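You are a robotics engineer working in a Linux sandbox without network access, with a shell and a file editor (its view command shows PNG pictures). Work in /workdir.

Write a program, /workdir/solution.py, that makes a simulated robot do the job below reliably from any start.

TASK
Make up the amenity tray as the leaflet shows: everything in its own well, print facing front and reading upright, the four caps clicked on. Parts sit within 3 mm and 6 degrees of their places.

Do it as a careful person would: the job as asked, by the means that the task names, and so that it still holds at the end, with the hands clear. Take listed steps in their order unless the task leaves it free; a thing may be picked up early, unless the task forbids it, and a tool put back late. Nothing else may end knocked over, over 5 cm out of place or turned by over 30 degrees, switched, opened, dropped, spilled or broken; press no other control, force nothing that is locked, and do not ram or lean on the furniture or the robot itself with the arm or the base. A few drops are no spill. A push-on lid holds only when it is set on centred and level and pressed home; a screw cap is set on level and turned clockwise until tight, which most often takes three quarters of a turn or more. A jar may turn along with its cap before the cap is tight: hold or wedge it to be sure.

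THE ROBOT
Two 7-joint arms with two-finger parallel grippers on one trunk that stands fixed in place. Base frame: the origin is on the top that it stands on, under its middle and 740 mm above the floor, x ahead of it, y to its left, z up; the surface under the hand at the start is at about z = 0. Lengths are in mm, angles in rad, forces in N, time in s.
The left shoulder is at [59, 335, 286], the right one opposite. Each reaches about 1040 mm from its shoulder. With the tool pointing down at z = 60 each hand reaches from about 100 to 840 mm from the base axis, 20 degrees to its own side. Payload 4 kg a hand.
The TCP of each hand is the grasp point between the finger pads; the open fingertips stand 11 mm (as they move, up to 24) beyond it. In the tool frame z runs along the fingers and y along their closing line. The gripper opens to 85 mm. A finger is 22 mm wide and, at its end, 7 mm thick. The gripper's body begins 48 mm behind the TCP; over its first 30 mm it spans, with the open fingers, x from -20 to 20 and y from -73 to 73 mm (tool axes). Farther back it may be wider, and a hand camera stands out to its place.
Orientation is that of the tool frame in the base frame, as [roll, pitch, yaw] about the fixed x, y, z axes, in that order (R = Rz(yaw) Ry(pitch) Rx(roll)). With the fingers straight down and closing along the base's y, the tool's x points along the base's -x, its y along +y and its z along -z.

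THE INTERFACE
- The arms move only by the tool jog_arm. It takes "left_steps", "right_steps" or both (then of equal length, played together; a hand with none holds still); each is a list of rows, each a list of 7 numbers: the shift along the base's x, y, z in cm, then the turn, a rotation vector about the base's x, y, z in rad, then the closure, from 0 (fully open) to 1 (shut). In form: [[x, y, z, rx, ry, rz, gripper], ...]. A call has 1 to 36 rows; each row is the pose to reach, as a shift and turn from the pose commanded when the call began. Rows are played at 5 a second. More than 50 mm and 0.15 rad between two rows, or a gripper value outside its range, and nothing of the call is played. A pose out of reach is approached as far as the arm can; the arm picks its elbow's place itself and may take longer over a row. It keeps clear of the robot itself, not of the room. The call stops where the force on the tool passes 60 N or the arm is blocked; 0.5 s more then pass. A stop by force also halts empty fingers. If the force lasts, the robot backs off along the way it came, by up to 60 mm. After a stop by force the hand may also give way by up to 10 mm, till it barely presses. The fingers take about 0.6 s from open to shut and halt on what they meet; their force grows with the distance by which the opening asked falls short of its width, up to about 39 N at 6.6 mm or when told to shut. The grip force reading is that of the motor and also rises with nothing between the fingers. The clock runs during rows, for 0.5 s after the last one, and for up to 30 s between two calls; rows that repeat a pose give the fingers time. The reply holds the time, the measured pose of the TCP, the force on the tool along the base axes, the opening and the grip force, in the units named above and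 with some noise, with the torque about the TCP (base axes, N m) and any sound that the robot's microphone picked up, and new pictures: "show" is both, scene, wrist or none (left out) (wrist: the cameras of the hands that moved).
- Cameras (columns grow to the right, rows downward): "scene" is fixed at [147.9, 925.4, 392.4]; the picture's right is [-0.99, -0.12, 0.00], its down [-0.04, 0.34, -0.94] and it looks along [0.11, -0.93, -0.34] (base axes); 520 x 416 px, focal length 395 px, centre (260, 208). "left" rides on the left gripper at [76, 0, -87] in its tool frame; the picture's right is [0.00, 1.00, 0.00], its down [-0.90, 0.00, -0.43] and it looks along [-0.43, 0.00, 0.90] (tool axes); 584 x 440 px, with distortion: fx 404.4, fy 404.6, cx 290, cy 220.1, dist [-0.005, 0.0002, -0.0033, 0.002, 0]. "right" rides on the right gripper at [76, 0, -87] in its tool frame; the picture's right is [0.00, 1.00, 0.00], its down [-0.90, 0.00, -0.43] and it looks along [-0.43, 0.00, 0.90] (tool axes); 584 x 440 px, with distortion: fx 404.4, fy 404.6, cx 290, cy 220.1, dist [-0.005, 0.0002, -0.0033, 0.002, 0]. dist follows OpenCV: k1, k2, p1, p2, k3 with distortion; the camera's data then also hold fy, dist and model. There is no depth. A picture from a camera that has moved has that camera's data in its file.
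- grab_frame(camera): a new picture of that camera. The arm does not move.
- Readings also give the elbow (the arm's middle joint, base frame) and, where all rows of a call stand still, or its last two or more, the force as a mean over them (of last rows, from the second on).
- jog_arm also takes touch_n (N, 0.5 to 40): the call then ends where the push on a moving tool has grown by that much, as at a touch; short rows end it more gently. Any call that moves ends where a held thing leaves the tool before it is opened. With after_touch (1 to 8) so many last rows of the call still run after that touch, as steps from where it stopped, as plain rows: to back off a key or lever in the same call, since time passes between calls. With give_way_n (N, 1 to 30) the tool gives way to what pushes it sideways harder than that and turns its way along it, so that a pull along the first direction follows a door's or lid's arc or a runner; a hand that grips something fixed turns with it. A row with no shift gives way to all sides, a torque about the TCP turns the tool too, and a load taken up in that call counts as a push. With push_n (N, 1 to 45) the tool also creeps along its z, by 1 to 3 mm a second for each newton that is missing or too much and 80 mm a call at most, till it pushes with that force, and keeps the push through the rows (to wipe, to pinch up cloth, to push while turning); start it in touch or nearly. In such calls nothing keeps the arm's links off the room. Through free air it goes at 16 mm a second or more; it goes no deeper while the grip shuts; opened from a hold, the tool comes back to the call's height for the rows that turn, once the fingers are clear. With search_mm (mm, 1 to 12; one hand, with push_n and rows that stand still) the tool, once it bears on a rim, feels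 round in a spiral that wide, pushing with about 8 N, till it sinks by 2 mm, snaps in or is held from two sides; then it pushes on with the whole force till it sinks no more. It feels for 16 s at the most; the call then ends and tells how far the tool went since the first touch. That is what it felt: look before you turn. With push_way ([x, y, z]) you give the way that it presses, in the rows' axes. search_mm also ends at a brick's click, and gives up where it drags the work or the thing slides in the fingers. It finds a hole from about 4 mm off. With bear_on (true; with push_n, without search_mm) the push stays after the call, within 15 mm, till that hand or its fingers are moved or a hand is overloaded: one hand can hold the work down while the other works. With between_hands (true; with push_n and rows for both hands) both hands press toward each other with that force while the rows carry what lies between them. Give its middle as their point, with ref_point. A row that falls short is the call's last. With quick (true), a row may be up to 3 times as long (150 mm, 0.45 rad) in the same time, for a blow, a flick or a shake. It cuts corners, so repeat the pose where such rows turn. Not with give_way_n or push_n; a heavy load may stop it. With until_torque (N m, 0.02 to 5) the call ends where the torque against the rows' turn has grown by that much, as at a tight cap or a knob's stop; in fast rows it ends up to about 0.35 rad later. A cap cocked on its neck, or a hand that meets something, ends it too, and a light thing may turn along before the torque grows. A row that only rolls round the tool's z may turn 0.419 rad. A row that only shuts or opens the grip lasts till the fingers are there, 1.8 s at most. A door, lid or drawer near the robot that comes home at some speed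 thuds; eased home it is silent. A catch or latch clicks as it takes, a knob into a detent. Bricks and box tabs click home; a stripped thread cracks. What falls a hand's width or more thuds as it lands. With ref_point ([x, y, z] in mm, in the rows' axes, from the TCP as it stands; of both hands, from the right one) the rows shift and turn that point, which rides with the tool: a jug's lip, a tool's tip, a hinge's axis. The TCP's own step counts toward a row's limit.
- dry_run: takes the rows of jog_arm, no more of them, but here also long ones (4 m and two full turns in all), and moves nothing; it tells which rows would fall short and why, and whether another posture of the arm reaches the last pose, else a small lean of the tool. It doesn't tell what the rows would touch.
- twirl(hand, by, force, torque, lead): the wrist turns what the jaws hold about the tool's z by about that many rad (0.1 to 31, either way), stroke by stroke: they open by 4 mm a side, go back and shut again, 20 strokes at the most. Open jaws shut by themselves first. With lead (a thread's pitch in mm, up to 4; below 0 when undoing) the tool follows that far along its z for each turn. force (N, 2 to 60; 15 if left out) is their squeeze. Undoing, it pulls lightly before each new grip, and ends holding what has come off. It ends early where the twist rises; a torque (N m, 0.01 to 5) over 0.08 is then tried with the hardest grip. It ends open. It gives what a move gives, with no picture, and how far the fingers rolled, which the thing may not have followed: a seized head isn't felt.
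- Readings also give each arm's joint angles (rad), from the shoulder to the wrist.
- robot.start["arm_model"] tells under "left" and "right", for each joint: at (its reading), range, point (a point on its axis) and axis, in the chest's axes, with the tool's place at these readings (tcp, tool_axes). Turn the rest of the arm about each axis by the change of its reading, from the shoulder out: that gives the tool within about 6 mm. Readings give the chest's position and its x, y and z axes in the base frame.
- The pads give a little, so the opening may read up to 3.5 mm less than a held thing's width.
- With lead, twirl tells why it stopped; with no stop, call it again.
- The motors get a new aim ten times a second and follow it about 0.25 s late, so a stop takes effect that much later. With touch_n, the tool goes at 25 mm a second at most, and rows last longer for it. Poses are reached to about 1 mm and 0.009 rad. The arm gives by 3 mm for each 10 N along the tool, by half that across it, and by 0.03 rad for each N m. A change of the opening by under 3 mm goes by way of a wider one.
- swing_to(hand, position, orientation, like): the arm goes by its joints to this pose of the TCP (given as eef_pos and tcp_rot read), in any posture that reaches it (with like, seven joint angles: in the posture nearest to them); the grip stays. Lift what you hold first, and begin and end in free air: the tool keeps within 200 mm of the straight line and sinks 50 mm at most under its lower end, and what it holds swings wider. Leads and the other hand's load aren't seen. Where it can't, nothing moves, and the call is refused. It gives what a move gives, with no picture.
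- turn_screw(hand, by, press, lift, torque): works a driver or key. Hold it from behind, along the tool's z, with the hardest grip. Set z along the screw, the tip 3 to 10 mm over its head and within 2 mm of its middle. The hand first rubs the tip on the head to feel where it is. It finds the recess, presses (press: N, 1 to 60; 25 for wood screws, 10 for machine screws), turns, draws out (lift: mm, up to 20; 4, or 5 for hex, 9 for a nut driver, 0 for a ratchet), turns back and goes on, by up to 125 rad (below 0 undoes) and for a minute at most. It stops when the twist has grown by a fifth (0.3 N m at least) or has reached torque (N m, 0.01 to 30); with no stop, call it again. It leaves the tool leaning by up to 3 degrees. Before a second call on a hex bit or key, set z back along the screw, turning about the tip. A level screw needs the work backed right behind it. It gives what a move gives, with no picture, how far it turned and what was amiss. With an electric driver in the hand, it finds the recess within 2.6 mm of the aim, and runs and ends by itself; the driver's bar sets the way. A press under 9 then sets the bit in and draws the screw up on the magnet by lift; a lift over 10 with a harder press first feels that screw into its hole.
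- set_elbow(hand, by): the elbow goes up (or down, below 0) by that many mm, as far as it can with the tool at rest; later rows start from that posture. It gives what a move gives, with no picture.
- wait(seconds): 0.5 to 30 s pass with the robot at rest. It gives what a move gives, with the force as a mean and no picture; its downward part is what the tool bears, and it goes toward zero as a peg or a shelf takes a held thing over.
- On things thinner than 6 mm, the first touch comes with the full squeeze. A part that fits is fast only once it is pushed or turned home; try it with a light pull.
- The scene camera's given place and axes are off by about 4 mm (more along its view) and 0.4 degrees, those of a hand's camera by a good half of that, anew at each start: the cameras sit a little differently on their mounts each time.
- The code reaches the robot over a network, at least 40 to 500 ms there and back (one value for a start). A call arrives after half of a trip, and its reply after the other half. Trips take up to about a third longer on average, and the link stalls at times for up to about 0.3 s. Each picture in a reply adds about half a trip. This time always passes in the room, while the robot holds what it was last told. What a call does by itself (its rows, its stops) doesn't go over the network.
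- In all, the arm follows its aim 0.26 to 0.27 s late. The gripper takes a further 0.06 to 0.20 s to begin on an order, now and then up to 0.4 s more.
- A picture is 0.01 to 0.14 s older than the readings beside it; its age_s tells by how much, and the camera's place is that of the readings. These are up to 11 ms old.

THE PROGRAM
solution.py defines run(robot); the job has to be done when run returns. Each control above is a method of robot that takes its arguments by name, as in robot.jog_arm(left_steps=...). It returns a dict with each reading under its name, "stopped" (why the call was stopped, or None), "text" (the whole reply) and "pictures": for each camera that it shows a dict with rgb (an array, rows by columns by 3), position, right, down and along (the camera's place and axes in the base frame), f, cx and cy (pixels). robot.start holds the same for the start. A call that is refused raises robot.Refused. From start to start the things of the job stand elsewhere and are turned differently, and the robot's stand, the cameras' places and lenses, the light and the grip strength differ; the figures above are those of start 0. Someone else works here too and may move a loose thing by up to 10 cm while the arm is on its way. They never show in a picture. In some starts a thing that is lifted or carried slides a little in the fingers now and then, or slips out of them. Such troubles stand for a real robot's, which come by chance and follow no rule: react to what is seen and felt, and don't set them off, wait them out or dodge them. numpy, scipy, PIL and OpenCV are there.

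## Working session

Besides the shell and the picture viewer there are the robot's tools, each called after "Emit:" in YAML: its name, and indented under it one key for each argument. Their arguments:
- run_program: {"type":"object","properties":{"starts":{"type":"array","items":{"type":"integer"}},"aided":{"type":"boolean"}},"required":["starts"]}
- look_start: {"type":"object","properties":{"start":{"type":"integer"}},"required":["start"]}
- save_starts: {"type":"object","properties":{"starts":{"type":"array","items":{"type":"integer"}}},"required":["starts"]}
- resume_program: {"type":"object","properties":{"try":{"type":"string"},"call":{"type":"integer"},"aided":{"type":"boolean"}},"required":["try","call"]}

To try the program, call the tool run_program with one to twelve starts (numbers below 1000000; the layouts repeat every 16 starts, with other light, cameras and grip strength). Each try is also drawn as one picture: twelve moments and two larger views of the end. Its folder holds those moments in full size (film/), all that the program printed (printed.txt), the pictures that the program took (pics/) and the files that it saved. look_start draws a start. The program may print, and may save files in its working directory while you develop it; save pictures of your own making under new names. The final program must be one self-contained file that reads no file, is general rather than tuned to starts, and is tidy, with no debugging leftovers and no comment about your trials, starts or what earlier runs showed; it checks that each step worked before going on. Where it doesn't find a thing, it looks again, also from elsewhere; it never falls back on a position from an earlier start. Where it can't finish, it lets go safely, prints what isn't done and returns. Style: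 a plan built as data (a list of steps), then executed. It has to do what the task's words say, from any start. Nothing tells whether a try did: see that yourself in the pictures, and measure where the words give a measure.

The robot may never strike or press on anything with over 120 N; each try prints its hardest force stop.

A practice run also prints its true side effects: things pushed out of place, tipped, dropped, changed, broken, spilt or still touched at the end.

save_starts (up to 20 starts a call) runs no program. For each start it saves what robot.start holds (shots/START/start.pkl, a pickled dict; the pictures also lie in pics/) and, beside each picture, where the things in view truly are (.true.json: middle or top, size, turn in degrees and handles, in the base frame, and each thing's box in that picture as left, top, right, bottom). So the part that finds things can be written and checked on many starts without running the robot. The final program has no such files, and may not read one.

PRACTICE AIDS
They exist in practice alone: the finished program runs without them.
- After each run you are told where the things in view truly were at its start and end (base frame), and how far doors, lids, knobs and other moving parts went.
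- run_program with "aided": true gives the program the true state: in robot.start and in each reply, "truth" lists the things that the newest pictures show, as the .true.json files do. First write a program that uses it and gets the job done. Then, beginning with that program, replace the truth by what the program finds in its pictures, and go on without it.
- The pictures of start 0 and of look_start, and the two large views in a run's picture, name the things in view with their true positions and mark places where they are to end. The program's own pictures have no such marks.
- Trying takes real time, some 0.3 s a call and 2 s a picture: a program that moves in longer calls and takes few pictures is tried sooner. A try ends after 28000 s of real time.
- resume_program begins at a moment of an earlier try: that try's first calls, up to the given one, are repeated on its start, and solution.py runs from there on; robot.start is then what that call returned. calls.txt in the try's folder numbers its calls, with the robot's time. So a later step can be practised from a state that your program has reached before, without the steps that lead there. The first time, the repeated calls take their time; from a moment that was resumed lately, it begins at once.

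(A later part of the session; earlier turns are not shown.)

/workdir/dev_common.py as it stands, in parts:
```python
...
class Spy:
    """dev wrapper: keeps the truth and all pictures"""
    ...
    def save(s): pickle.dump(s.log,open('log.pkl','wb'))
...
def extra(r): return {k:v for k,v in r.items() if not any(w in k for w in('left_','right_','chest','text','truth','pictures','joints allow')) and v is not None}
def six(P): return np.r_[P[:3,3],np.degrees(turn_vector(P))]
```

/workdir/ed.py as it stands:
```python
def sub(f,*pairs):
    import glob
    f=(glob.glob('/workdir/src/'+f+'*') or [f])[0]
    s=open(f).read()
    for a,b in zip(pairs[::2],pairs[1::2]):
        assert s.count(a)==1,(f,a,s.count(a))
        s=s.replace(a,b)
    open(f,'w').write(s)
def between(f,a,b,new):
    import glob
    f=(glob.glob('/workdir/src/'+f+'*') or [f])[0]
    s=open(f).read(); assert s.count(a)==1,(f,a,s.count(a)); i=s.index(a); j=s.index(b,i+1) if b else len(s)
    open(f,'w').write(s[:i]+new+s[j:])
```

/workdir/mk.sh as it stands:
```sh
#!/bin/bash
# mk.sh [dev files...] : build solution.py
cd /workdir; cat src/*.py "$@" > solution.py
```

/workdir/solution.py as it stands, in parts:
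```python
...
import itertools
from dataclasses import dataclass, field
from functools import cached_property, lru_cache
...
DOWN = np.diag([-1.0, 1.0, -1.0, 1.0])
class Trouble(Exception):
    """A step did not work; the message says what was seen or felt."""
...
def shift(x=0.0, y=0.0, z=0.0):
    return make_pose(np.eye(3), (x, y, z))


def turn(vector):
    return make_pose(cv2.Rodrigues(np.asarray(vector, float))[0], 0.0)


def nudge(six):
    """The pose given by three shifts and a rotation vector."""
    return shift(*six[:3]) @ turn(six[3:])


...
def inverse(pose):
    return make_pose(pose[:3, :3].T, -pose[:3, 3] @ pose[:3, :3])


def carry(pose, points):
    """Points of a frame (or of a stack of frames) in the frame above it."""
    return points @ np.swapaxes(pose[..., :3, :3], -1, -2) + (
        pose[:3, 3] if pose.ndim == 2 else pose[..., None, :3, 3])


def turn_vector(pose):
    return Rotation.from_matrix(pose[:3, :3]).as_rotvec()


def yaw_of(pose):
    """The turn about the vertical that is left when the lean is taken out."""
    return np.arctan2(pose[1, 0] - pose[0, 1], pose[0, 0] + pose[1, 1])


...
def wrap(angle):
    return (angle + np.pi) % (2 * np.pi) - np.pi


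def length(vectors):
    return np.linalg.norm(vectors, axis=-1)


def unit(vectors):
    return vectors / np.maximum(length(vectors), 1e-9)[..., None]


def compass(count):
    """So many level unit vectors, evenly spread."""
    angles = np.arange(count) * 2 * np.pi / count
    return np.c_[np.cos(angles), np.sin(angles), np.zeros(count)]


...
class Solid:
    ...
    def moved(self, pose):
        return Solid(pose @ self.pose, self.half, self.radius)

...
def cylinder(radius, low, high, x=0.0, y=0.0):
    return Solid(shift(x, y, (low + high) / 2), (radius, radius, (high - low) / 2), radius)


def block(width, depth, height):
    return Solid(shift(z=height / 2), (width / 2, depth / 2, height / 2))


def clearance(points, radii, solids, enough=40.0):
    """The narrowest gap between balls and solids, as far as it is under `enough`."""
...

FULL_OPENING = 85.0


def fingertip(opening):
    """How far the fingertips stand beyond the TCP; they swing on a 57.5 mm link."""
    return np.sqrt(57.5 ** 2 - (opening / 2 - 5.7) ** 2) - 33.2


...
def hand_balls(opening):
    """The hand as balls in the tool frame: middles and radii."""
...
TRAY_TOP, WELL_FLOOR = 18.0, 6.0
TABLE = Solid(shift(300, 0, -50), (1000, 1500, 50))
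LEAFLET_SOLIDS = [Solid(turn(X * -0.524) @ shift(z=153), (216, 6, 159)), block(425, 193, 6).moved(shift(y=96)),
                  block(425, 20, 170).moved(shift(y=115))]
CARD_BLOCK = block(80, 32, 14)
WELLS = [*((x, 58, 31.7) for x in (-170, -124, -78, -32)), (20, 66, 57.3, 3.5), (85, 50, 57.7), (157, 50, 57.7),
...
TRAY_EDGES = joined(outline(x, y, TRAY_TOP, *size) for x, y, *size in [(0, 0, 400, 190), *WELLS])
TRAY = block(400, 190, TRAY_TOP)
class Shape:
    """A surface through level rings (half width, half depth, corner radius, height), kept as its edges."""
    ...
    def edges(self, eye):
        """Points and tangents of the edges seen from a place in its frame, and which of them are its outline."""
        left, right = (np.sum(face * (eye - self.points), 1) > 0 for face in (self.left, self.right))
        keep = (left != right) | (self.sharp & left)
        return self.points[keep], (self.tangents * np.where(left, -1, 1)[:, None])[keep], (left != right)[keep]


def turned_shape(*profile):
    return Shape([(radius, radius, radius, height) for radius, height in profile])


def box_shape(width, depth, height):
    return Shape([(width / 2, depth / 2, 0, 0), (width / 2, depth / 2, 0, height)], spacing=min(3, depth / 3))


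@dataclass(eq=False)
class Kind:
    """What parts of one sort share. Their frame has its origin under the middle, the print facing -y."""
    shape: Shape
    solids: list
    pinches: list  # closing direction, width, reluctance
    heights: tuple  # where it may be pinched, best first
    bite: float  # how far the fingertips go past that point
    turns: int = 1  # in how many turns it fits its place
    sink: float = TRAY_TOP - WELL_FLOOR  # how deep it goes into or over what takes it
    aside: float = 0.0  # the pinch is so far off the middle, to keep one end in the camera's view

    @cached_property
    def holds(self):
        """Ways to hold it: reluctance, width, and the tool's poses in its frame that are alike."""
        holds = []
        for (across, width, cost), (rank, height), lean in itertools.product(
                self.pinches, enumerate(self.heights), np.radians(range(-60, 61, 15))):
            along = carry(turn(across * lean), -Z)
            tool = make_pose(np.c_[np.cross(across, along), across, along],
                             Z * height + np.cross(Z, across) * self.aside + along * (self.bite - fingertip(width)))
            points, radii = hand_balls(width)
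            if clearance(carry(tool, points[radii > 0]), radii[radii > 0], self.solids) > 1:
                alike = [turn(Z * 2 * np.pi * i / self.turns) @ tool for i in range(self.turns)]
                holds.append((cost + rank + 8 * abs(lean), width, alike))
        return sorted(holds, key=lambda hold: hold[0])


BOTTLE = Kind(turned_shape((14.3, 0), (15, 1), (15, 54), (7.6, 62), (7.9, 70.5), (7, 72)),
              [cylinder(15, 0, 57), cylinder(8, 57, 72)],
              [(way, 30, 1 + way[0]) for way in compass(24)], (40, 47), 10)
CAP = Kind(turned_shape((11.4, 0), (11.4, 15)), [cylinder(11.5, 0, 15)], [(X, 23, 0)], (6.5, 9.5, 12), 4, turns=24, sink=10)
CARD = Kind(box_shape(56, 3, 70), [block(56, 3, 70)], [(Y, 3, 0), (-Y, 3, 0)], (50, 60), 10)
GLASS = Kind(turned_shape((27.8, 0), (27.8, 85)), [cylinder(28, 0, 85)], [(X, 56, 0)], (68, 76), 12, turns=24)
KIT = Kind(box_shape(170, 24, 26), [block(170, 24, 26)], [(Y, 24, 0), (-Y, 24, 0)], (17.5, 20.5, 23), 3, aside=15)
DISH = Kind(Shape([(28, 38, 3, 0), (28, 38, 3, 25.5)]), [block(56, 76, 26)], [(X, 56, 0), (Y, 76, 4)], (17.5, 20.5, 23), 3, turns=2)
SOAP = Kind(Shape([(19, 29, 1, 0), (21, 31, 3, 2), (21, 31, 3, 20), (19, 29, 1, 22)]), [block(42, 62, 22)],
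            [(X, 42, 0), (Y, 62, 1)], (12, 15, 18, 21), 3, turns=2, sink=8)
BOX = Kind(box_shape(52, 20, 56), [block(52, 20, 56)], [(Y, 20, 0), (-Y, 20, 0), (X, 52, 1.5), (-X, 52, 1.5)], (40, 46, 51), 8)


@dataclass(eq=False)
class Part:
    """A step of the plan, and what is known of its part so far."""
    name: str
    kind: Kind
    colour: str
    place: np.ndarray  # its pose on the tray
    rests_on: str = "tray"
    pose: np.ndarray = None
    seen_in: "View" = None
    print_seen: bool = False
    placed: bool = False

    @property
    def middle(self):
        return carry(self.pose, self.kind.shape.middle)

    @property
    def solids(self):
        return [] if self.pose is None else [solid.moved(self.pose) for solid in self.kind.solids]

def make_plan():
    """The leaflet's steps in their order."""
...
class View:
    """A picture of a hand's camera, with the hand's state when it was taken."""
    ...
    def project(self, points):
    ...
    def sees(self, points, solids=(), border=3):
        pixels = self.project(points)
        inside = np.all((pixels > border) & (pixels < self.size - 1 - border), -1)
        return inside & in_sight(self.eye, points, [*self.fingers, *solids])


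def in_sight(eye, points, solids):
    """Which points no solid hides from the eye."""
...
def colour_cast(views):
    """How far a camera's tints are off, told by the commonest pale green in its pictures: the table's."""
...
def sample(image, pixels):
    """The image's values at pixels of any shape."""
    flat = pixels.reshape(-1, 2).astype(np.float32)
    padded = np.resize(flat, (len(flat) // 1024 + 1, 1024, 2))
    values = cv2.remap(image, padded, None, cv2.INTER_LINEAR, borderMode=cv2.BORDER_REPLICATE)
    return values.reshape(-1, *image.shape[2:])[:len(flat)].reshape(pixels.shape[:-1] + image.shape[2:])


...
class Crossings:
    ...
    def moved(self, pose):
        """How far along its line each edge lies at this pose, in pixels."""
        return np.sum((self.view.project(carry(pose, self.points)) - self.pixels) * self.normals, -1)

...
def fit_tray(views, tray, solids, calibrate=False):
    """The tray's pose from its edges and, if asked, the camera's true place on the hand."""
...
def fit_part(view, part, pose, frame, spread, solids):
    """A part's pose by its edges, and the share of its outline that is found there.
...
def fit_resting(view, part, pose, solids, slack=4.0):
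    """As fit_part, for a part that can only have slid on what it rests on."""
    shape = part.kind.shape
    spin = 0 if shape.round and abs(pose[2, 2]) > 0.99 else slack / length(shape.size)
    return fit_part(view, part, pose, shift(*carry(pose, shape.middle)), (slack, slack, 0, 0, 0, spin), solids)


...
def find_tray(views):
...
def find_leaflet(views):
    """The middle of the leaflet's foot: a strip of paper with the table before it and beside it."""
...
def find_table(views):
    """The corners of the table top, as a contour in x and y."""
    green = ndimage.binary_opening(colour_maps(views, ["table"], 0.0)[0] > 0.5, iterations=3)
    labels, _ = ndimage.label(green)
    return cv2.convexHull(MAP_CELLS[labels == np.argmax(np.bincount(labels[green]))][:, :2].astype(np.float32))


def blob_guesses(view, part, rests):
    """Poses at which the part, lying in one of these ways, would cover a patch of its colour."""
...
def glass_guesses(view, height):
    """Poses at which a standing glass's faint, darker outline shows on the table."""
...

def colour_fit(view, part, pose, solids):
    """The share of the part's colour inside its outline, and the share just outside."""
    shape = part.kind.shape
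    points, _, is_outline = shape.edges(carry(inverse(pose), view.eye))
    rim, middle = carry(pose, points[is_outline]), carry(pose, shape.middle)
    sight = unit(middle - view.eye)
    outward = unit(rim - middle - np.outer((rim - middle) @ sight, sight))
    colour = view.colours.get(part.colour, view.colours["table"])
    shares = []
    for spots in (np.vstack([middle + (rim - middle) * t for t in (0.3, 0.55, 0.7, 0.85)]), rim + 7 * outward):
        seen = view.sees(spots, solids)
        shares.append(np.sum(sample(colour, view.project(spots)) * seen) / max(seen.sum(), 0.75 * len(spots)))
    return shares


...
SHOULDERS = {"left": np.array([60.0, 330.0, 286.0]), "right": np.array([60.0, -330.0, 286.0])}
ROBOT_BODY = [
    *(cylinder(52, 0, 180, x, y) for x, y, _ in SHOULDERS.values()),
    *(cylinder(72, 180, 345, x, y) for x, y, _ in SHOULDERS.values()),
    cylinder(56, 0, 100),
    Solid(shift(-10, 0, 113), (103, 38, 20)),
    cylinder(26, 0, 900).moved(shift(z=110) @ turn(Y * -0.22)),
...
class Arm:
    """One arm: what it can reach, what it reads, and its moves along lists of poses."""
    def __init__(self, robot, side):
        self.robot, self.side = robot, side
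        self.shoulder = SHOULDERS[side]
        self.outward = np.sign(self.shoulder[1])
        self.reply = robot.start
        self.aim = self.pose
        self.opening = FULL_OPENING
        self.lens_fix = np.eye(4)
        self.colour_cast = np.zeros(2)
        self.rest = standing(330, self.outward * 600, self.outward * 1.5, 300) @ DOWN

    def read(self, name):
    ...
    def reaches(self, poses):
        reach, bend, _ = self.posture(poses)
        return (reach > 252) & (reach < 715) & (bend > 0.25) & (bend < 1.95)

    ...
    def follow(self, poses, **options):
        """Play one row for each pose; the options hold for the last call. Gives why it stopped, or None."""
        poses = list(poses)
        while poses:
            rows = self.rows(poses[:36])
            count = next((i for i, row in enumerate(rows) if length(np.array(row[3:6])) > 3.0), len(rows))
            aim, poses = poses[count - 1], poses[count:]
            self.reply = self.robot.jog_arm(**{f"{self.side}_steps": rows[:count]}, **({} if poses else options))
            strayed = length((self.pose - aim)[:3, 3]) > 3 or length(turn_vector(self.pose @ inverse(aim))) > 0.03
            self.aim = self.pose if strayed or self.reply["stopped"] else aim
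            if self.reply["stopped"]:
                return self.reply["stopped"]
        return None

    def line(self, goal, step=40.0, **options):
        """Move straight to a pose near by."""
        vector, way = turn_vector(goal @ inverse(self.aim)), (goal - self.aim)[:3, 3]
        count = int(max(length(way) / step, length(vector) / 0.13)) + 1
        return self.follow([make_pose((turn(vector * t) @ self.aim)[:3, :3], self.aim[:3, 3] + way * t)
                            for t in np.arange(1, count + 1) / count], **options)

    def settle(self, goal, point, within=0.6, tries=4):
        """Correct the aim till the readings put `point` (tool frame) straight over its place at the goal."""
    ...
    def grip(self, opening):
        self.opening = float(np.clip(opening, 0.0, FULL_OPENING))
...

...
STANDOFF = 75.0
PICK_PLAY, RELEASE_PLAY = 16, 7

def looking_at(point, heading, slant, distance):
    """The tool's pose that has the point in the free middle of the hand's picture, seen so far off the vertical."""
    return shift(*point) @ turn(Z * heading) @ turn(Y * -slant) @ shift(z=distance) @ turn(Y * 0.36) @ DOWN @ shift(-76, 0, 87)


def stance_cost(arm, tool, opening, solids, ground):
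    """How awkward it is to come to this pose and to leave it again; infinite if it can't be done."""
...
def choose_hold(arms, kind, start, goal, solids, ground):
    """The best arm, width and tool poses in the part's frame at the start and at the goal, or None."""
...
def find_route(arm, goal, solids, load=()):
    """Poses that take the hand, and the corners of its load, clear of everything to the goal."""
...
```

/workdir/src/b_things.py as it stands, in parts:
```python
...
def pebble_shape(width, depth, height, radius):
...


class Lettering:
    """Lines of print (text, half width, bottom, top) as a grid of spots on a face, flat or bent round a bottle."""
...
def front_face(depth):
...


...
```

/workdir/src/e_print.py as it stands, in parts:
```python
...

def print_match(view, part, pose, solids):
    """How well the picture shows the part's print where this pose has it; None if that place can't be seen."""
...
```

```bash
cd /workdir && python3 - <<'E'
exec(open('ed.py').read())
between('b_','@dataclass(eq=False)\nclass Kind','    @cached_property\n    def holds','''@dataclass(eq=False)
class Kind:
    """What parts of one sort share. Their frame has its origin under the middle, the print facing -y."""
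    shape: Shape
    solids: list
    sure: tuple  # a sighting needs these shares of the outline and of the colour
    pinches: list  # closing direction, width, reluctance
    heights: tuple  # where it may be pinched, best first
    bite: float  # how far the fingertips go past that point
    lettering: Lettering = None
    turns: int = 1  # in how many turns it fits its place
    sink: float = TRAY_TOP - WELL_FLOOR  # how deep it goes into or over what takes it
    aside: float = 0.0  # the pinch is so far off the middle, to keep one end in the camera's view

''')
between('b_','BOTTLE = Kind','@dataclass(eq=False)\nclass Part','''BOTTLE = Kind(
    turned_shape((15, 0), (15, 54), (7, 72)), [cylinder(15, 0, 57), cylinder(8, 57, 72)], sure=(0.7, 0.3),
    pinches=[(way, 30, 1 + way[0]) for way in compass(24)], heights=(40, 47), bite=10,
    lettering=Lettering(turn(Z * -0.03) @ front_face(30), radius=15, lines=[
        ("Bramelune", 12.8, 41, 45), ("-", 7.5, 38.4, 39), ("-", 16, 31, 35.5), ("35 ml", 9.3, 23, 28.5)]))
CAP = Kind(
    turned_shape((11.4, 0), (11.4, 15)), [cylinder(11.5, 0, 15)], sure=(0.9, 0.55),
    pinches=[(X, 23, 0)], heights=(6.5, 9.5, 12), bite=4, turns=24, sink=10)
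CARD = Kind(
    box_shape(56, 3, 70), [block(56, 3, 70)], sure=(0.55, 0.2),
    pinches=[(Y, 3, 0), (-Y, 3, 0)], heights=(50, 60), bite=10,
    lettering=Lettering(front_face(3), [("Bramelune", 19.5, 53.5, 59.5), ("-", 11, 46.3, 47.3), ("WELCOME", 24, 30.5, 37.5)]))
GLASS = Kind(
    turned_shape((27, 0), (28, 85)), [cylinder(28, 0, 85)], sure=(0.88, 0.7),
    pinches=[(X, 56, 0)], heights=(68, 76), bite=12, turns=24)
KIT = Kind(
    box_shape(170, 24, 26), [block(170, 24, 26)], sure=(0.5, 0.5),
    pinches=[(Y, 24, 0), (-Y, 24, 0)], heights=(17.5, 20.5, 23), bite=3, aside=15,
    lettering=Lettering(shift(z=26), [("DENTAL KIT", 40, -5, 5)]))
DISH = Kind(
    Shape([(28, 38, 6, 0), (28, 38, 6, 25.7)]), [block(56, 76, 26)], sure=(0.5, 0.75),
    pinches=[(X, 56, 0), (Y, 76, 4)], heights=(17.5, 20.5, 23), bite=3, turns=2)
SOAP = Kind(
    pebble_shape(42, 62, 22, 5.4), [block(42, 62, 22)], sure=(0.55, 0.8),
    pinches=[(X, 42, 0), (Y, 62, 1)], heights=(14.5, 17, 20), bite=3, turns=2, sink=10)
BOX = Kind(
    box_shape(52, 20, 56), [block(52, 20, 56)], sure=(0.62, 0.5),
    pinches=[(Y, 20, 0), (-Y, 20, 0), (X, 52, 1.5), (-X, 52, 1.5)], heights=(40, 46, 51), bite=8,
    lettering=Lettering(front_face(20), [
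        ("Bramelune", 18, 42.5, 48), ("-", 10.5, 36.3, 37.3), ("-", 22, 23, 30.5), ("-", 16, 8, 18)]))


''')
between('e_find','def colour_fit',None,'''def colour_share(view, part, pose, solids):
    """The share of the part's colour inside its outline, less the share just outside."""
    shape = part.kind.shape
    points, _, is_outline = shape.edges(carry(inverse(pose), view.eye))
    rim, middle = carry(pose, points[is_outline]), carry(pose, shape.middle)
    sight = unit(middle - view.eye)
    outward = unit(rim - middle - np.outer((rim - middle) @ sight, sight))
    colour = view.colour(part.colour)

    def share(spots):
        seen = view.sees(spots, solids)
        return np.sum(sample(colour, view.project(spots)) * seen) / max(seen.sum(), 0.5 * len(spots))

    inside = share(np.vstack([middle + (rim - middle) * t for t in (0.3, 0.55, 0.7, 0.85)]))
    return inside if part.kind is GLASS else inside - share(rim + 7 * outward)


def share_in_view(view, part, pose, solids):
    """How much of the part's outline this view could show."""
    points, _, is_outline = part.kind.shape.edges(carry(inverse(pose), view.eye))
    return view.sees(carry(pose, points[is_outline]), solids).mean()


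def sighting(view, part, guess, solids, slack=4.0):
    """The part's pose near a guess, and a mark for it that is 1 or more where it is surely there."""
    pose, support = fit_resting(view, part, guess, solids, slack)
    return pose, min(support / part.kind.sure[0], colour_share(view, part, pose, solids) / part.kind.sure[1])


''')
open('src/e_print.py','a').write('''def faces_eye(part, pose, eye):
    """Whether the print would be read well from there: not too flat on, a bottle's from its front."""
    x, y, z = unit(carry(inverse(pose @ part.kind.lettering.face), eye))
    return z > 0.35 and (abs(x) < 0.5 * z or not part.kind.shape.round)


def read_print(view, part, solids):
    """Of the turns in which the part has the same outline, the one that the print shows, and how well."""
    def best_of(pose, angles):
        poses = [pose @ turn(Z * angle) for angle in np.radians(angles)]
        marks = [print_match(view, part, turned, solids) or 0.0 for turned in poses]
        return poses[np.argmax(marks)], max(marks)

    if part.kind.shape.round:
        return best_of(best_of(part.pose, range(0, 360, 5))[0], np.arange(-4, 4.1, 0.5))
    return best_of(part.pose, (0, 180))


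''')
sub('f_','''        self.colour_cast = np.zeros(2)
''','''        self.colour_cast = np.zeros(2)
        self.heard = ""
''','''            strayed =''','''            self.heard += str(self.reply.get("heard") or "")
            strayed =''')
sub('g_','def looking_at(point, heading, slant, distance):','def looking_at(point, heading, slant, distance, roll=0.0):',
'''    return shift(*point) @ turn(Z * heading) @ turn(Y * -slant) @ shift(z=distance) @ turn(Y * 0.36) @ DOWN @ shift(-76, 0, 87)''',
'''    eye = shift(*point) @ turn(Z * heading) @ turn(Y * -slant) @ shift(z=distance) @ turn(Z * roll)
    return eye @ turn(Y * 0.36) @ DOWN @ shift(*-CAMERA)''')
sub('a_','FULL_OPENING = 85.0\n','FULL_OPENING = 85.0\nCAMERA = np.array([76.0, 0.0, -87.0])\n')
E
cat > src/h_room.py <<'E'
# ------------------------------------------------------------------ what is known of the room

class Room:
    """Where the tray, the parts and the fixtures are, as the pictures last showed them."""

    def __init__(self, parts):
        self.parts = parts
        self.tray = self.table = self.in_hand = None
        self.fixtures = ROBOT_BODY + [block(600, 2000, 275).moved(shift(x=880))]  # the leaflet is somewhere there
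        self.card_block = []

    def named(self, name):
        return next((part for part in self.parts if part.name == name), None)

    def goal(self, part):
        """Where the part is to end: in its well, or on the part that takes it."""
        under = self.named(part.rests_on)
        return self.tray @ part.place if under is None else under.pose @ inverse(under.place) @ part.place

    def obstacles(self, *but):
        return self.fixtures + self.card_block + [s for part in self.parts if part not in but for s in part.solids]

    def solids(self, *but):
        return self.obstacles(*but) + ([] if self.tray is None else [TRAY.moved(self.tray)])

    def on_table(self, place, margin):
        return cv2.pointPolygonTest(self.table, (float(place[0]), float(place[1])), True) > margin

    def map_out(self, views):
        """Find the table, the wall behind it, the leaflet and the tray."""
        tray, tray_mark = find_tray(views)
        leaflet, leaflet_mark = find_leaflet(views)
        if tray_mark < 0.45 or leaflet_mark < 0.35:
            raise Trouble("the tray and the leaflet are not both to be seen")
        self.tray, self.table = tray, find_table(views)
        wall = block(200, 4000, 2000).moved(shift(x=self.table[..., 0].max() + 100))
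        self.fixtures = [*ROBOT_BODY, wall, *(solid.moved(leaflet) for solid in LEAFLET_SOLIDS)]

    def sight_tray(self, views, guess=None, calibrate=False):
        """Measure the tray again; what is placed goes along with it. Tells whether it was there."""
        guess = self.tray if guess is None else guess
        if sum(view.sees(carry(guess, TRAY_EDGES[0]), self.obstacles(), 10).sum() for view in views) < 70:
            return False
        tray, quality = fit_tray(views, guess, self.obstacles(), calibrate)
        if quality < 0.55:
            return False
        for part in self.parts:
            if part.placed:
                part.pose = tray @ inverse(self.tray) @ part.pose
        self.tray = tray
        return True

    def sight_parts(self, view):
        """Bring the loose parts up to date: each is looked for where it was, then all over the picture."""
        loose = [part for part in self.parts if not part.placed and part is not self.in_hand]
        for part in loose:
            self.follow_up(view, part)
        for sort in dict.fromkeys((part.kind, part.colour) for part in loose):
            twins = [part for part in loose if (part.kind, part.colour) == sort and not part.in_view]
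            for pose in self.candidates(view, twins[0], self.solids(*twins)) if twins else []:
                middle = carry(pose, sort[0].shape.middle)
                if twins and self.on_table(middle, 15) and clearance(middle, 0, self.solids(*twins)) > 0:
                    part = min(twins, key=lambda twin: 30 if twin.pose is None else length(twin.middle - middle))
                    twins.remove(part)
                    self.note(part, pose)

    def follow_up(self, view, part):
        part.in_view = False
        solids = self.solids(part)
        share = 0 if part.pose is None else share_in_view(view, part, part.pose, solids)
        if share > 0.6:
            pose, mark = sighting(view, part, part.pose, solids, 3.0)
            if mark > 0.85:
                self.note(part, pose)
            elif share > 0.9 and mark < 0.4:
                part.pose = None

    def candidates(self, view, part, solids):
        """The poses at which the view surely shows a part like this one."""
        rests = [shift(z=CARD_FOOT if part.kind is CARD else 0)]
        guesses = glass_guesses(view, 0.0) if part.kind is GLASS else blob_guesses(view, part, rests)
        found = [sighting(view, part, guess, solids) for guess in guesses if share_in_view(view, part, guess, solids) > 0.7]
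        return [pose for pose, mark in sorted(found, key=lambda pair: -pair[1]) if mark >= 1]

    def note(self, part, pose):
        """Keep a part's new pose; if it was moved, its print has to be read again."""
        if part.pose is None or length(carry(pose - part.pose, part.kind.shape.vertices)).max() > 10:
            part.print_seen = False
        part.pose, part.in_view = pose, True
        part.last_place = part.middle
        if part.kind is CARD and abs(pose[2, 3] - CARD_FOOT) < 0.1:
            self.card_block = [CARD_BLOCK.moved(pose @ shift(z=-CARD_FOOT))]


E
cat > src/i_job.py <<'E'
# ------------------------------------------------------------------ the job

# Where the left hand looks to see its half of the table (x, y, heading, slant); the right one mirrors it.
SURVEY = [(480, 130, 0.0, 0.2), (500, 520, 0.7, 0.2), (320, 440, 1.6, 0.1), (130, 600, 2.8, 0.25), (150, 140, 3.3, 0.3)]
# Looks at the tray that tell how the camera sits on the hand: heading, place along the tray, distance.
CALIBRATION = [(3.9, 0, 340), (3.0, -60, 240), (1.6, 60, 240), (0.6, -60, 330)]
ATTEMPTS = 8


class Job:
    """Carries out the plan, step by step, with one arm at work and the other one parked."""

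    def __init__(self, robot, plan):
        self.robot, self.plan, self.room = robot, plan, Room(plan)
        self.arms = [Arm(robot, side) for side in SHOULDERS]
        self.arm = self.arms[0]
        self.view = None
        self.held = None  # the pose of the part in the hand, in the tool frame

    # -------------------------------------------------------------- moving and looking

    def travel(self, arm, goal, look=False):
        if arm is not self.arm:
            self.travel(self.arm, self.arm.rest)
            self.arm = arm
        part = self.room.in_hand
        load = () if part is None else carry(self.held, part.kind.shape.points[::5])
        poses = list(find_route(arm, goal, [TABLE, *self.room.solids(part)], load))
        stopped = arm.follow([*poses, goal, goal], show="wrist") if look else arm.follow(poses)
        if stopped:
            raise Trouble(stopped)
        if look:
            self.view = View(arm)
        return self.view

    def look(self, arm, goal):
        self.room.sight_parts(self.travel(arm, goal, look=True))

    def look_from(self, point, stances, suits):
        """Look at a point from the first of these tool poses that is free and whose eye suits."""
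        solids = [TABLE, *self.room.solids()]
        points, radii = hand_balls(FULL_OPENING)
        for pose in stances:
            arms = [arm for arm in self.arms if arm.reaches(pose) and arm.outward * point[1] > -250]
            if arms and suits(carry(pose, CAMERA)) and clearance(carry(pose, points), radii, solids) > 20:
                for arm in sorted(arms, key=lambda arm: arm is not self.arm):
                    try:
                        find_route(arm, pose, solids)
                    except Trouble:
                        continue
                    self.look(arm, pose)
                    return True
        return False

    def look_at_print(self, part):
        face = part.pose @ part.kind.lettering.face
        spots, solids = carry(part.pose, part.kind.shape.points), self.room.solids(part)
        front = np.arctan2(part.pose[1, 1], part.pose[0, 1])
        stances = (looking_at(face[:3, 3], front + aside, slant, distance, roll)
                   for aside, roll, slant, distance in itertools.product(
                       (0, 0.35, -0.35, 0.8, -0.8, 2.2, -2.2), (0, 1.2, -1.2, np.pi), (0.7, 0.55, 0.42), (250, 310, 380)))
        return self.look_from(part.middle, stances,
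                              lambda eye: faces_eye(part, part.pose, eye) and in_sight(eye, spots, solids).mean() > 0.75)

    def survey_views(self):
        for arm, (x, y, heading, slant) in itertools.product(self.arms, SURVEY):
            yield self.travel(arm, looking_at((x, y * arm.outward, 0), heading * arm.outward, slant, 510), look=True)

    def survey(self):
        """Look over the whole table, calibrate both cameras on the tray, and find the parts."""
        for self.arm in self.arms:
            self.arm.line(shift(z=max(370 - self.arm.aim[2, 3], 0)) @ self.arm.aim)
            self.travel(self.arm, self.arm.rest)
        views = list(self.survey_views())
        for arm in self.arms:
            arm.colour_cast = colour_cast([view for view in views if view.arm is arm])
        self.room.map_out(views)
        for arm in self.arms[::-1]:
            self.calibrate(arm, [view for view in views if view.arm is arm])
        for view in views:
            self.room.sight_parts(view)

    def calibrate(self, arm, views):
        views = []
        for heading, along, distance in CALIBRATION:
            point = carry(self.room.tray, np.array([along * arm.outward, 0, TRAY_TOP]))
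            with suppress(Trouble):
                views.append(self.travel(arm, looking_at(point, heading * arm.outward, 0.36, distance), look=True))
        if len(views) < 2 or not self.room.sight_tray(views, calibrate=True):
            raise Trouble(f"the {arm.side} camera could not be calibrated")

    def search(self, part):
        """Look for a part from above where it was last seen, then all over the table."""
        if part.last_place is not None:
            for heading in (0.0, 2.1, -2.1):
                stances = [looking_at(part.last_place, heading, slant, 430, roll)
                           for slant in (0.3, 0.1, 0.5) for roll in (0, 1.5, -1.5)]
                if self.look_from(part.last_place, stances, lambda eye: True) and part.in_view:
                    return
        for view in self.survey_views():
            self.room.sight_parts(view)
            if part.in_view:
                return
        raise Trouble("it is nowhere to be seen")

    def read(self, part):
        """Find out which way the print faces, going round the part if need be."""
        for _ in range(5):
            if not self.look_at_print(part):
                part.pose = part.pose @ turn(Z * (2.4 if part.kind.shape.round else np.pi))
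                continue
            if not part.in_view:
                raise Trouble("it is no longer where it was")
            pose, mark = read_print(self.view, part, self.room.solids(part))
            part.pose = pose if mark > 0.25 else part.pose @ turn(Z * (2.4 if part.kind.shape.round else np.pi))
            if mark > 0.4 and faces_eye(part, pose, self.view.eye):
                part.print_seen = True
                return

    # -------------------------------------------------------------- handling

    def pick(self, part, goal):
        """Take hold of the part in a way that also suits the goal, and lift it."""
        room = self.room
        under = room.named(part.rests_on)
        ground = [TABLE, TRAY.moved(room.tray), *(under.solids if under else [])]
        hold = choose_hold(self.arms, part.kind, part.pose, goal, room.obstacles(part, under), ground)
        if hold is None:
            raise Trouble("no hand can get at it")
        arm, width, grasp, final = hold
        planned, was_read = part.pose, part.print_seen
        self.look(arm, planned @ grasp @ shift(z=-STANDOFF))
        if not part.in_view or length((part.pose - planned)[:3, 3]) > 10 or part.print_seen != was_read:
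            raise Trouble("it is no longer where it was")
        tool = part.pose @ grasp
        if stance_cost(arm, tool, width + PICK_PLAY, room.obstacles(part, under), ground) == np.inf:
            raise Trouble("something is in the way")
        arm.opening = min(width + PICK_PLAY, FULL_OPENING)
        arm.follow([tool @ shift(z=-STANDOFF)] * 2)
        if arm.line(tool, touch_n=5) and length((arm.pose - tool)[:3, 3]) > 3:
            raise Trouble("the fingers met something on the way")
        arm.settle(tool, Z * fingertip(width), within=0.9)
        off = inverse(arm.pose) @ tool
        arm.grip(0)
        if abs(arm.read("width") - width + 0.8) > 2.6:
            raise Trouble(f"the fingers closed to {arm.read('width')} mm")
        self.held = nudge([off[0, 3], 0, off[2, 3], 0, turn_vector(off)[1], 0]) @ inverse(final)
        room.in_hand = part
        stopped = arm.line(shift(z=20) @ arm.aim, step=8)
        if stopped:
            raise Trouble(stopped)

    def measure_load(self, part):
        """See how the part now sits in the fingers."""
        view = self.view
        pinch = view.tool @ shift(z=fingertip(view.opening) - part.kind.bite)
        part.pose, support = fit_part(view, part, view.tool @ self.held, pinch, (1.5, 0.4, 2.5, 0.003, 0.04, 0.004), [])
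        self.held = inverse(view.tool) @ part.pose

    def set_in(self, part):
        """Carry the part over its place, lower it till it sits, and let go."""
        arm, room, sink = self.arm, self.room, part.kind.sink
        for _ in range(4):
            self.travel(arm, shift(z=sink + 14) @ room.goal(part) @ inverse(self.held), look=True)
            self.measure_load(part)
            if not room.sight_tray([self.view]):
                raise Trouble("the tray is not where it was")
            goal = room.goal(part) @ inverse(self.held)
            arm.settle(shift(z=sink + 5) @ goal, self.held[:3, 3])
            arm.heard = ""
            if self.lower(part, goal):
                part.pose = arm.pose @ self.held
                return self.let_go()
            arm.line(shift(z=10) @ arm.aim)
        raise Trouble("it does not go in")

    def lower(self, part, goal):
        """Go down to the first touch, feel for the way in if it bears on a rim, and click a cap on."""
        arm = self.arm

        def short():
            return (arm.pose @ self.held - goal @ self.held)[2, 3]

        arm.line(shift(z=-4) @ goal, step=2.5, touch_n=3)
        if short() > 4:
            arm.follow([arm.aim] * 3, push_n=8, search_mm=3, push_way=[0, 0, -1])
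        if part.kind is CAP and short() <= 4 and not arm.heard:
            arm.follow([arm.aim] * 8, push_n=28, push_way=[0, 0, -1])
            arm.aim = arm.pose
        return short() <= 4

    def let_go(self):
        arm = self.arm
        arm.grip(arm.read("width") + RELEASE_PLAY)
        self.room.in_hand = None
        arm.line(arm.aim @ shift(z=-STANDOFF), step=25)
        arm.opening = FULL_OPENING
        arm.follow([arm.aim] * 3, show="wrist")
        self.view = View(arm)

    def check(self, part):
        """See that the part sits in its place, with its print to the front."""
        room = self.room
        part.pose, part.placed = room.goal(part), True
        if part.kind.lettering and not faces_eye(part, part.pose, self.view.eye):
            self.look_at_print(part)
        room.sight_tray([self.view])
        solids = room.solids(part, room.named(part.rests_on) if part.kind is CAP else None)
        part.pose, mark = sighting(self.view, part, part.pose, solids, 1.0)
        if part.kind.lettering:
            part.pose, _ = read_print(self.view, part, solids)

    def recover(self, part):
        arm = self.arm
        if self.room.in_hand:
            raise RuntimeError("trouble with a part in the hand")
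        if arm.opening < FULL_OPENING:
            self.let_go()
            self.room.sight_parts(self.view)

    def do(self, part):
        """One step of the plan."""
        for attempt in range(ATTEMPTS):
            try:
                if part.pose is None or attempt and not part.in_view:
                    self.search(part)
                if part.kind.lettering and not part.print_seen:
                    self.read(part)
                self.pick(part, self.room.goal(part))
                self.set_in(part)
                return self.check(part)
            except Trouble as trouble:
                print(f"{part.name}: {trouble}")
                self.recover(part)
        raise Trouble(f"the {part.name} could not be put in its place")

    def run(self):
        self.survey()
        for part in self.plan:
            self.do(part)
        self.travel(self.arm, self.arm.rest)


def run(robot):
    Job(robot, make_plan()).run()
E
python3 - <<'E'
exec(open('/workdir/ed.py').read())
sub('a_','from dataclasses import dataclass, field','from contextlib import suppress\nfrom dataclasses import dataclass')
sub('b_','CARD_BLOCK = block(80, 32, 14)','CARD_BLOCK, CARD_FOOT = block(80, 32, 14), 3.0')
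E
cat > dev_job.py <<'E'

# ---- dev tracing
_T={}
def note(*a):
    _T['f'].write('%4d %3d '%(_T['spy'].n,len(_T['spy'].log)-2)+' '.join(('%.2f'%x if isinstance(x,(float,np.floating)) else str(x)) for x in a)+'\n'); _T['f'].flush()
_print=print
def print(*a): note('PRINT',*a); _print('[%d]'%_T['spy'].n,*[str(x)[:110] for x in a])
def truth_of(part,pose):
    tr=[t for t in getattr(_T['spy'],'last_truth',[]) if ('black cap' if part.kind is CAP else 'glass' if part.kind is GLASS else part.name) in t['name']]
    if not tr or pose is None: return ''
    m=carry(pose,part.kind.shape.middle); t=min(tr,key=lambda t:length(np.array(t['centre'])-m))
    return 'TRUE-EST %s yaw %.1f tilt %s'%(np.round(np.array(t['centre'])-m,1),np.degrees(wrap(np.radians(t['yaw'])-yaw_of(pose))),t['tilt'])
def hook(owner,name,post=None,pre=None):
    f=owner[name] if isinstance(owner,dict) else getattr(owner,name)
    def g(*a,**k):
        s=pre(*a,**k) if pre else None
        r=f(*a,**k)
        if post: post(r,s,*a,**k)
        return r
    if isinstance(owner,dict): owner[name]=g
    else: setattr(owner,name,g)
G=globals()
def _do(j,p,*a): _T['part']=p; _T['spy'].tag=p.name; note('=====',p.name,'t=%s'%j.arm.reply['clock'])
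hook(Job,'do',pre=_do)
def _view(r,s,v,arm):
    j=_T.get('job'); _T['spy'].log[-1].update(fix=arm.lens_fix,cast=arm.colour_cast,poses={p.name:p.pose for p in j.plan},placed=[p.name for p in j.plan if p.placed],tray=j.room.tray,held=j.held,in_hand=j.room.in_hand and j.room.in_hand.name,fixtures=[(s.pose,s.half,s.radius) for s in j.room.fixtures+j.room.card_block],table=j.room.table)
hook(View,'__init__',_view)
hook(Job,'__init__',lambda r,s,j,*a:_T.update(job=j))
hook(Job,'survey',lambda r,s,j:note('survey',[six(a.lens_fix) for a in j.arms],six(j.room.tray)[[0,1,5]],'missing',[p.name for p in j.plan if p.pose is None]))
hook(G,'sighting',lambda r,s,v,p,g,*a,**k:p is _T.get('part') and (r[1]>.6 or g is p.pose) and note('  sight',six(r[0]),'moved',six(inverse(g)@r[0])[[0,1,5]],'mark',r[1],'sup',_T['sup'],truth_of(p,r[0])))
hook(G,'fit_part',lambda r,s,*a,**k:_T.update(sup=r[1]))
hook(G,'read_print',lambda r,s,v,p,*a:note('  print',six(inverse(p.pose)@r[0])[3:],r[1],truth_of(p,r[0])))
hook(G,'fit_tray',lambda r,s,v,t,*a,**k:note('  tray',six(inverse(t)@r[0])[[0,1,5]],r[1]))
hook(G,'choose_hold',lambda r,s,a,k,st,*b,**kw:note('  hold',r and (r[0].side,r[1],six(st@r[2]@DOWN),six(r[3]@DOWN))))
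hook(Job,'measure_load',lambda r,s,j,p:note('  load',six(inverse(s)@j.held),'sup',_T['sup'],'w',j.view.opening,truth_of(p,p.pose)),lambda j,p:j.held)
def _fol(r,s,arm,poses,**o):
    j=_T['job']; p=j.room.in_hand
    if r or 'push_n' in o or arm.reply.get('heard'):
        note('  move',{k:v for k,v in o.items() if k!='push_way'},six(inverse(j.room.goal(p))@arm.pose@j.held) if p else six(arm.pose@DOWN),'w',arm.read('width'),(r or '').split('): ')[-1][:45],{k[-12:]:v for k,v in extra(arm.reply).items() if 'stopped' not in k})
hook(Arm,'follow',_fol)
_run=run
def run(robot):
    robot=Spy(robot); _T.update(spy=robot,f=open('trace.txt','w'))
    try: _run(robot)
    finally: robot.save()
E
./mk.sh dev_common.py dev_job.py; python3 -c "exec(open('solution.py').read())"
```

```text
(no output)
```

Emit:
run_program:
  starts: [0,1,4]
  aided: true

```text
start 0: the program crashed; ended at 385 s after 251 calls; force stops 0; side effects: none; picture: runs/009_start0/film.png
truly, at the start (base frame, mm): amenity tray middle [342.0, -40.0, 9.0], turned -81.0 degrees; little shampoo bottle middle [516.0, 311.0, 36.0], turned 110.0 degrees; little conditioner bottle middle [355.0, 256.0, 36.0], turned 151.0 degrees; little bath gel bottle middle [442.0, 363.0, 36.0], turned 28.0 degrees; little body lotion bottle middle [508.0, 148.0, 36.0], turned -101.0 degrees; tooth glass middle [578.0, -282.0, 43.0], turned -180.0 degrees; tooth glass middle [572.0, -421.0, 43.0], turned 164.0 degrees; blue dental kit middle [592.0, 320.0, 13.0], turned 107.0 degrees; white dental kit middle [177.0, 371.0, 13.0], turned 93.0 degrees; shower cap box middle [109.0, -541.0, 28.0], turned 54.0 degrees; cotton pads box middle [228.0, -495.0, 28.0], turned -149.0 degrees; china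 soap dish middle [199.0, -318.0, 13.0], turned -56.0 degrees; yellow soap middle [355.0, -397.0, 11.0], turned -141.0 degrees; welcome card middle [504.0, -189.0, 38.0], turned -87.0 degrees; little black cap middle [242.0, 275.0, 8.0], turned 89.0 degrees; little black cap middle [430.0, 227.0, 8.0], turned 87.0 degrees
truly, at the end (base frame, mm): amenity tray middle [342.0, -40.0, 9.0], turned -81.0 degrees; little shampoo bottle middle [373.0, 136.0, 42.0], turned -82.0 degrees; little conditioner bottle middle [381.0, 90.0, 42.0], turned -81.0 degrees; little bath gel bottle middle [387.0, 46.0, 42.0], turned -79.0 degrees; little body lotion bottle middle [394.0, 0.0, 42.0], turned -81.0 degrees; tooth glass middle [578.0, -282.0, 43.0], turned -180.0 degrees; tooth glass middle [572.0, -421.0, 43.0], turned 164.0 degrees; blue dental kit middle [592.0, 320.0, 13.0], turned 107.0 degrees; white dental kit middle [177.0, 371.0, 13.0], turned 93.0 degrees; shower cap box middle [109.0, -541.0, 28.0], turned 54.0 degrees; cotton pads box middle [228.0, -495.0, 28.0], turned -149.0 degrees; china soap dish middle [199.0, -318.0, 13.0], turned -56.0 degrees; yellow soap middle [355.0, -397.0, 11.0], turned -141.0 degrees; welcome card middle [485.0, -124.0, 9.0], turned -170.0 degrees; little black cap middle [394.0, 0.0, 75.0], turned 97.0 degrees; little black cap middle [373.0, 136.0, 75.0], turned 127.0 degrees
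[236] welcome card: it is no longer where it was
[251] welcome card: stopped in row 7 (right hand): the held thing left the tool; the commanded pose is now the measu
Traceback (most recent call last):
  File "solution.py", line 1328, in do
    self.set_in(part)
    ~~~~~~~~~~~^^^^^^
  File "solution.py", line 1262, in set_in
    self.travel(arm, shift(z=sink + 14) @ room.goal(part) @ inverse(self.held), look=True)
    ~~~~~~~~~~~^^^^^^^^^^^^^^^^^^^^^^^^^^^^^^^^^^^^^^^^^^^^^^^^^^^^^^^^^^^^^^^^^^^^^^^^^^^
  File "solution.py", line 1129, in travel
    raise Trouble(stopped)
<run_path>.Trouble: stopped in row 7 (right hand): the held thing left the tool; the commanded pose is now the measured one

During handling of the above exception, another exception occurred:

Traceback (most recent call last):
  File "solution.py", line 1407, in run
    try: _run(robot)
         ~~~~^^^^^^^
  File "solution.py", line 1343, in run
    Job(robot, make_plan()).run()
    ~~~~~~~~~~~~~~~~~~~~~~~~~~~^^
  File "solution.py", line 1338, in run
    self.do(part)
    ~~~~~~~^^^^^^
  File "solution.py", line 1380, in g
    r=f(*a,**k)
  File "solution.py", line 1332, in do
    self.recover(part)
    ~~~~~~~~~~~~^^^^^^
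  File "solution.py", line 1314, in recover
    raise RuntimeError("trouble with a part in the hand")
RuntimeError: trouble with a part in the hand

start 1: the program crashed; ended at 624 s after 325 calls; force stops 0; side effects: dental white is still touched; picture: runs/009_start1/film.png
truly, at the start (base frame, mm): amenity tray middle [343.0, -43.0, 9.0], turned -98.0 degrees; little shampoo bottle middle [415.0, 265.0, 36.0], turned -12.0 degrees; little conditioner bottle middle [214.0, 328.0, 36.0], turned 60.0 degrees; little bath gel bottle middle [159.0, 37.0, 36.0], turned 80.0 degrees; little body lotion bottle middle [502.0, 160.0, 36.0], turned -95.0 degrees; tooth glass middle [600.0, -426.0, 43.0], turned 69.0 degrees; tooth glass middle [339.0, -561.0, 43.0], turned -2.0 degrees; blue dental kit middle [361.0, 491.0, 13.0], turned -165.0 degrees; white dental kit middle [539.0, 340.0, 13.0], turned 95.0 degrees; shower cap box middle [520.0, -421.0, 28.0], turned 3.0 degrees; cotton pads box middle [444.0, -366.0, 28.0], turned -109.0 degrees; china soap dish middle [161.0, -241.0, 13.0], turned 107.0 degrees; yellow soap middle [341.0, -405.0, 11.0], turned -152.0 degrees; welcome card middle [495.0, -150.0, 38.0], turned -90.0 degrees; little black cap middle [258.0, 213.0, 8.0], turned 88.0 degrees; little black cap middle [465.0, 298.0, 8.0], turned 116.0 degrees
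truly, at the end (base frame, mm): amenity tray middle [343.0, -43.0, 9.0], turned -98.0 degrees; little shampoo bottle middle [424.0, 117.0, 42.0], turned -98.0 degrees; little conditioner bottle middle [416.0, 72.0, 42.0], turned -102.0 degrees; little bath gel bottle middle [411.0, 26.0, 42.0], turned -97.0 degrees; tooth glass middle [372.0, -206.0, 49.0], turned 108.0 degrees; tooth glass middle [382.0, -134.0, 49.0], turned 5.0 degrees; blue dental kit middle [345.0, 58.0, 19.0], turned -98.0 degrees; white dental kit middle [294.0, 62.0, 46.0], turned -98.0 degrees; shower cap box middle [520.0, -421.0, 28.0], turned 3.0 degrees; cotton pads box middle [444.0, -366.0, 28.0], turned -109.0 degrees; china soap dish middle [161.0, -241.0, 13.0], turned 107.0 degrees; yellow soap middle [341.0, -405.0, 11.0], turned -152.0 degrees; welcome card middle [406.0, -73.0, 41.0], turned -98.0 degrees; little black cap middle [424.0, 117.0, 75.0], turned -176.0 degrees; card block middle [496.0, -150.0, 7.0], turned -90.0 degrees; leaflet middle [636.0, -101.0, 133.0], turned -92.0 degrees
[325] white dental kit: the tray is not where it was
Traceback (most recent call last):
  File "solution.py", line 1328, in do
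    self.set_in(part)
    ~~~~~~~~~~~^^^^^^
  File "solution.py", line 1265, in set_in
    raise Trouble("the tray is not where it was")
<run_path>.Trouble: the tray is not where it was

During handling of the above exception, another exception occurred:

Traceback (most recent call last):
  File "solution.py", line 1407, in run
    try: _run(robot)
         ~~~~^^^^^^^
  File "solution.py", line 1343, in run
    Job(robot, make_plan()).run()
    ~~~~~~~~~~~~~~~~~~~~~~~~~~~^^
  File "solution.py", line 1338, in run
    self.do(part)
    ~~~~~~~^^^^^^
  File "solution.py", line 1380, in g
    r=f(*a,**k)
  File "solution.py", line 1332, in do
    self.recover(part)
    ~~~~~~~~~~~~^^^^^^
  File "solution.py", line 1314, in recover
    raise RuntimeError("trouble with a part in the hand")
RuntimeError: trouble with a part in the hand

start 4: the program crashed; ended at 443 s after 239 calls; force stops 0; side effects: none; picture: runs/009_start4/film.png
truly, at the start (base frame, mm): amenity tray middle [320.0, 50.0, 9.0], turned -90.0 degrees; little shampoo bottle middle [95.0, 176.0, 36.0], turned 100.0 degrees; little conditioner bottle middle [243.0, 329.0, 36.0], turned -74.0 degrees; little bath gel bottle middle [502.0, 170.0, 36.0], turned -138.0 degrees; little body lotion bottle middle [508.0, 482.0, 36.0], turned -49.0 degrees; tooth glass middle [560.0, -189.0, 43.0], turned 3.0 degrees; tooth glass middle [662.0, -241.0, 43.0], turned 164.0 degrees; blue dental kit middle [423.0, 406.0, 13.0], turned 87.0 degrees; white dental kit middle [347.0, 281.0, 13.0], turned 179.0 degrees; cotton pads box middle [287.0, -454.0, 28.0], turned -12.0 degrees; china soap dish middle [177.0, -211.0, 13.0], turned 162.0 degrees; yellow soap middle [468.0, -432.0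, 11.0], turned 146.0 degrees; welcome card middle [479.0, 19.0, 38.0], turned -111.0 degrees; little black cap middle [200.0, 434.0, 8.0], turned 52.0 degrees; little black cap middle [359.0, 407.0, 8.0], turned 87.0 degrees; little black cap middle [269.0, 531.0, 8.0], turned 131.0 degrees
truly, at the end (base frame, mm): amenity tray middle [320.0, 50.0, 9.0], turned -90.0 degrees; little shampoo bottle middle [95.0, 176.0, 36.0], turned 100.0 degrees; little conditioner bottle middle [243.0, 329.0, 36.0], turned -74.0 degrees; little bath gel bottle middle [502.0, 170.0, 36.0], turned -138.0 degrees; little body lotion bottle middle [508.0, 482.0, 36.0], turned -49.0 degrees; tooth glass middle [560.0, -189.0, 43.0], turned 3.0 degrees; tooth glass middle [662.0, -241.0, 43.0], turned 164.0 degrees; blue dental kit middle [423.0, 406.0, 13.0], turned 87.0 degrees; white dental kit middle [347.0, 281.0, 13.0], turned 179.0 degrees; shower cap box middle [280.0, -274.0, 28.0], turned -168.0 degrees; cotton pads box middle [287.0, -454.0, 28.0], turned -12.0 degrees; china soap dish middle [177.0, -211.0, 13.0], turned 162.0 degrees; yellow soap middle [468.0, -432.0, 11.0], turned 146.0 degrees; little black cap middle [200.0, 434.0, 8.0], turned 52.0 degrees; little black cap middle [359.0, 407.0, 8.0], turned 87.0 degrees; little black cap middle [269.0, 531.0, 8.0], turned 131.0 degrees
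[71] shampoo: it is nowhere to be seen
[95] shampoo: it is nowhere to be seen
[119] shampoo: it is nowhere to be seen
[143] shampoo: it is nowhere to be seen
[167] shampoo: it is nowhere to be seen
[191] shampoo: it is nowhere to be seen
[215] shampoo: it is nowhere to be seen
[239] shampoo: it is nowhere to be seen
Traceback (most recent call last):
  File "solution.py", line 1407, in run
    try: _run(robot)
         ~~~~^^^^^^^
  File "solution.py", line 1343, in run
    Job(robot, make_plan()).run()
    ~~~~~~~~~~~~~~~~~~~~~~~~~~~^^
  File "solution.py", line 1338, in run
    self.do(part)
    ~~~~~~~^^^^^^
  File "solution.py", line 1380, in g
    r=f(*a,**k)
  File "solution.py", line 1333, in do
    raise Trouble(f"the {part.name} could not be put in its place")
<run_path>.Trouble: the shampoo could not be put in its place
```

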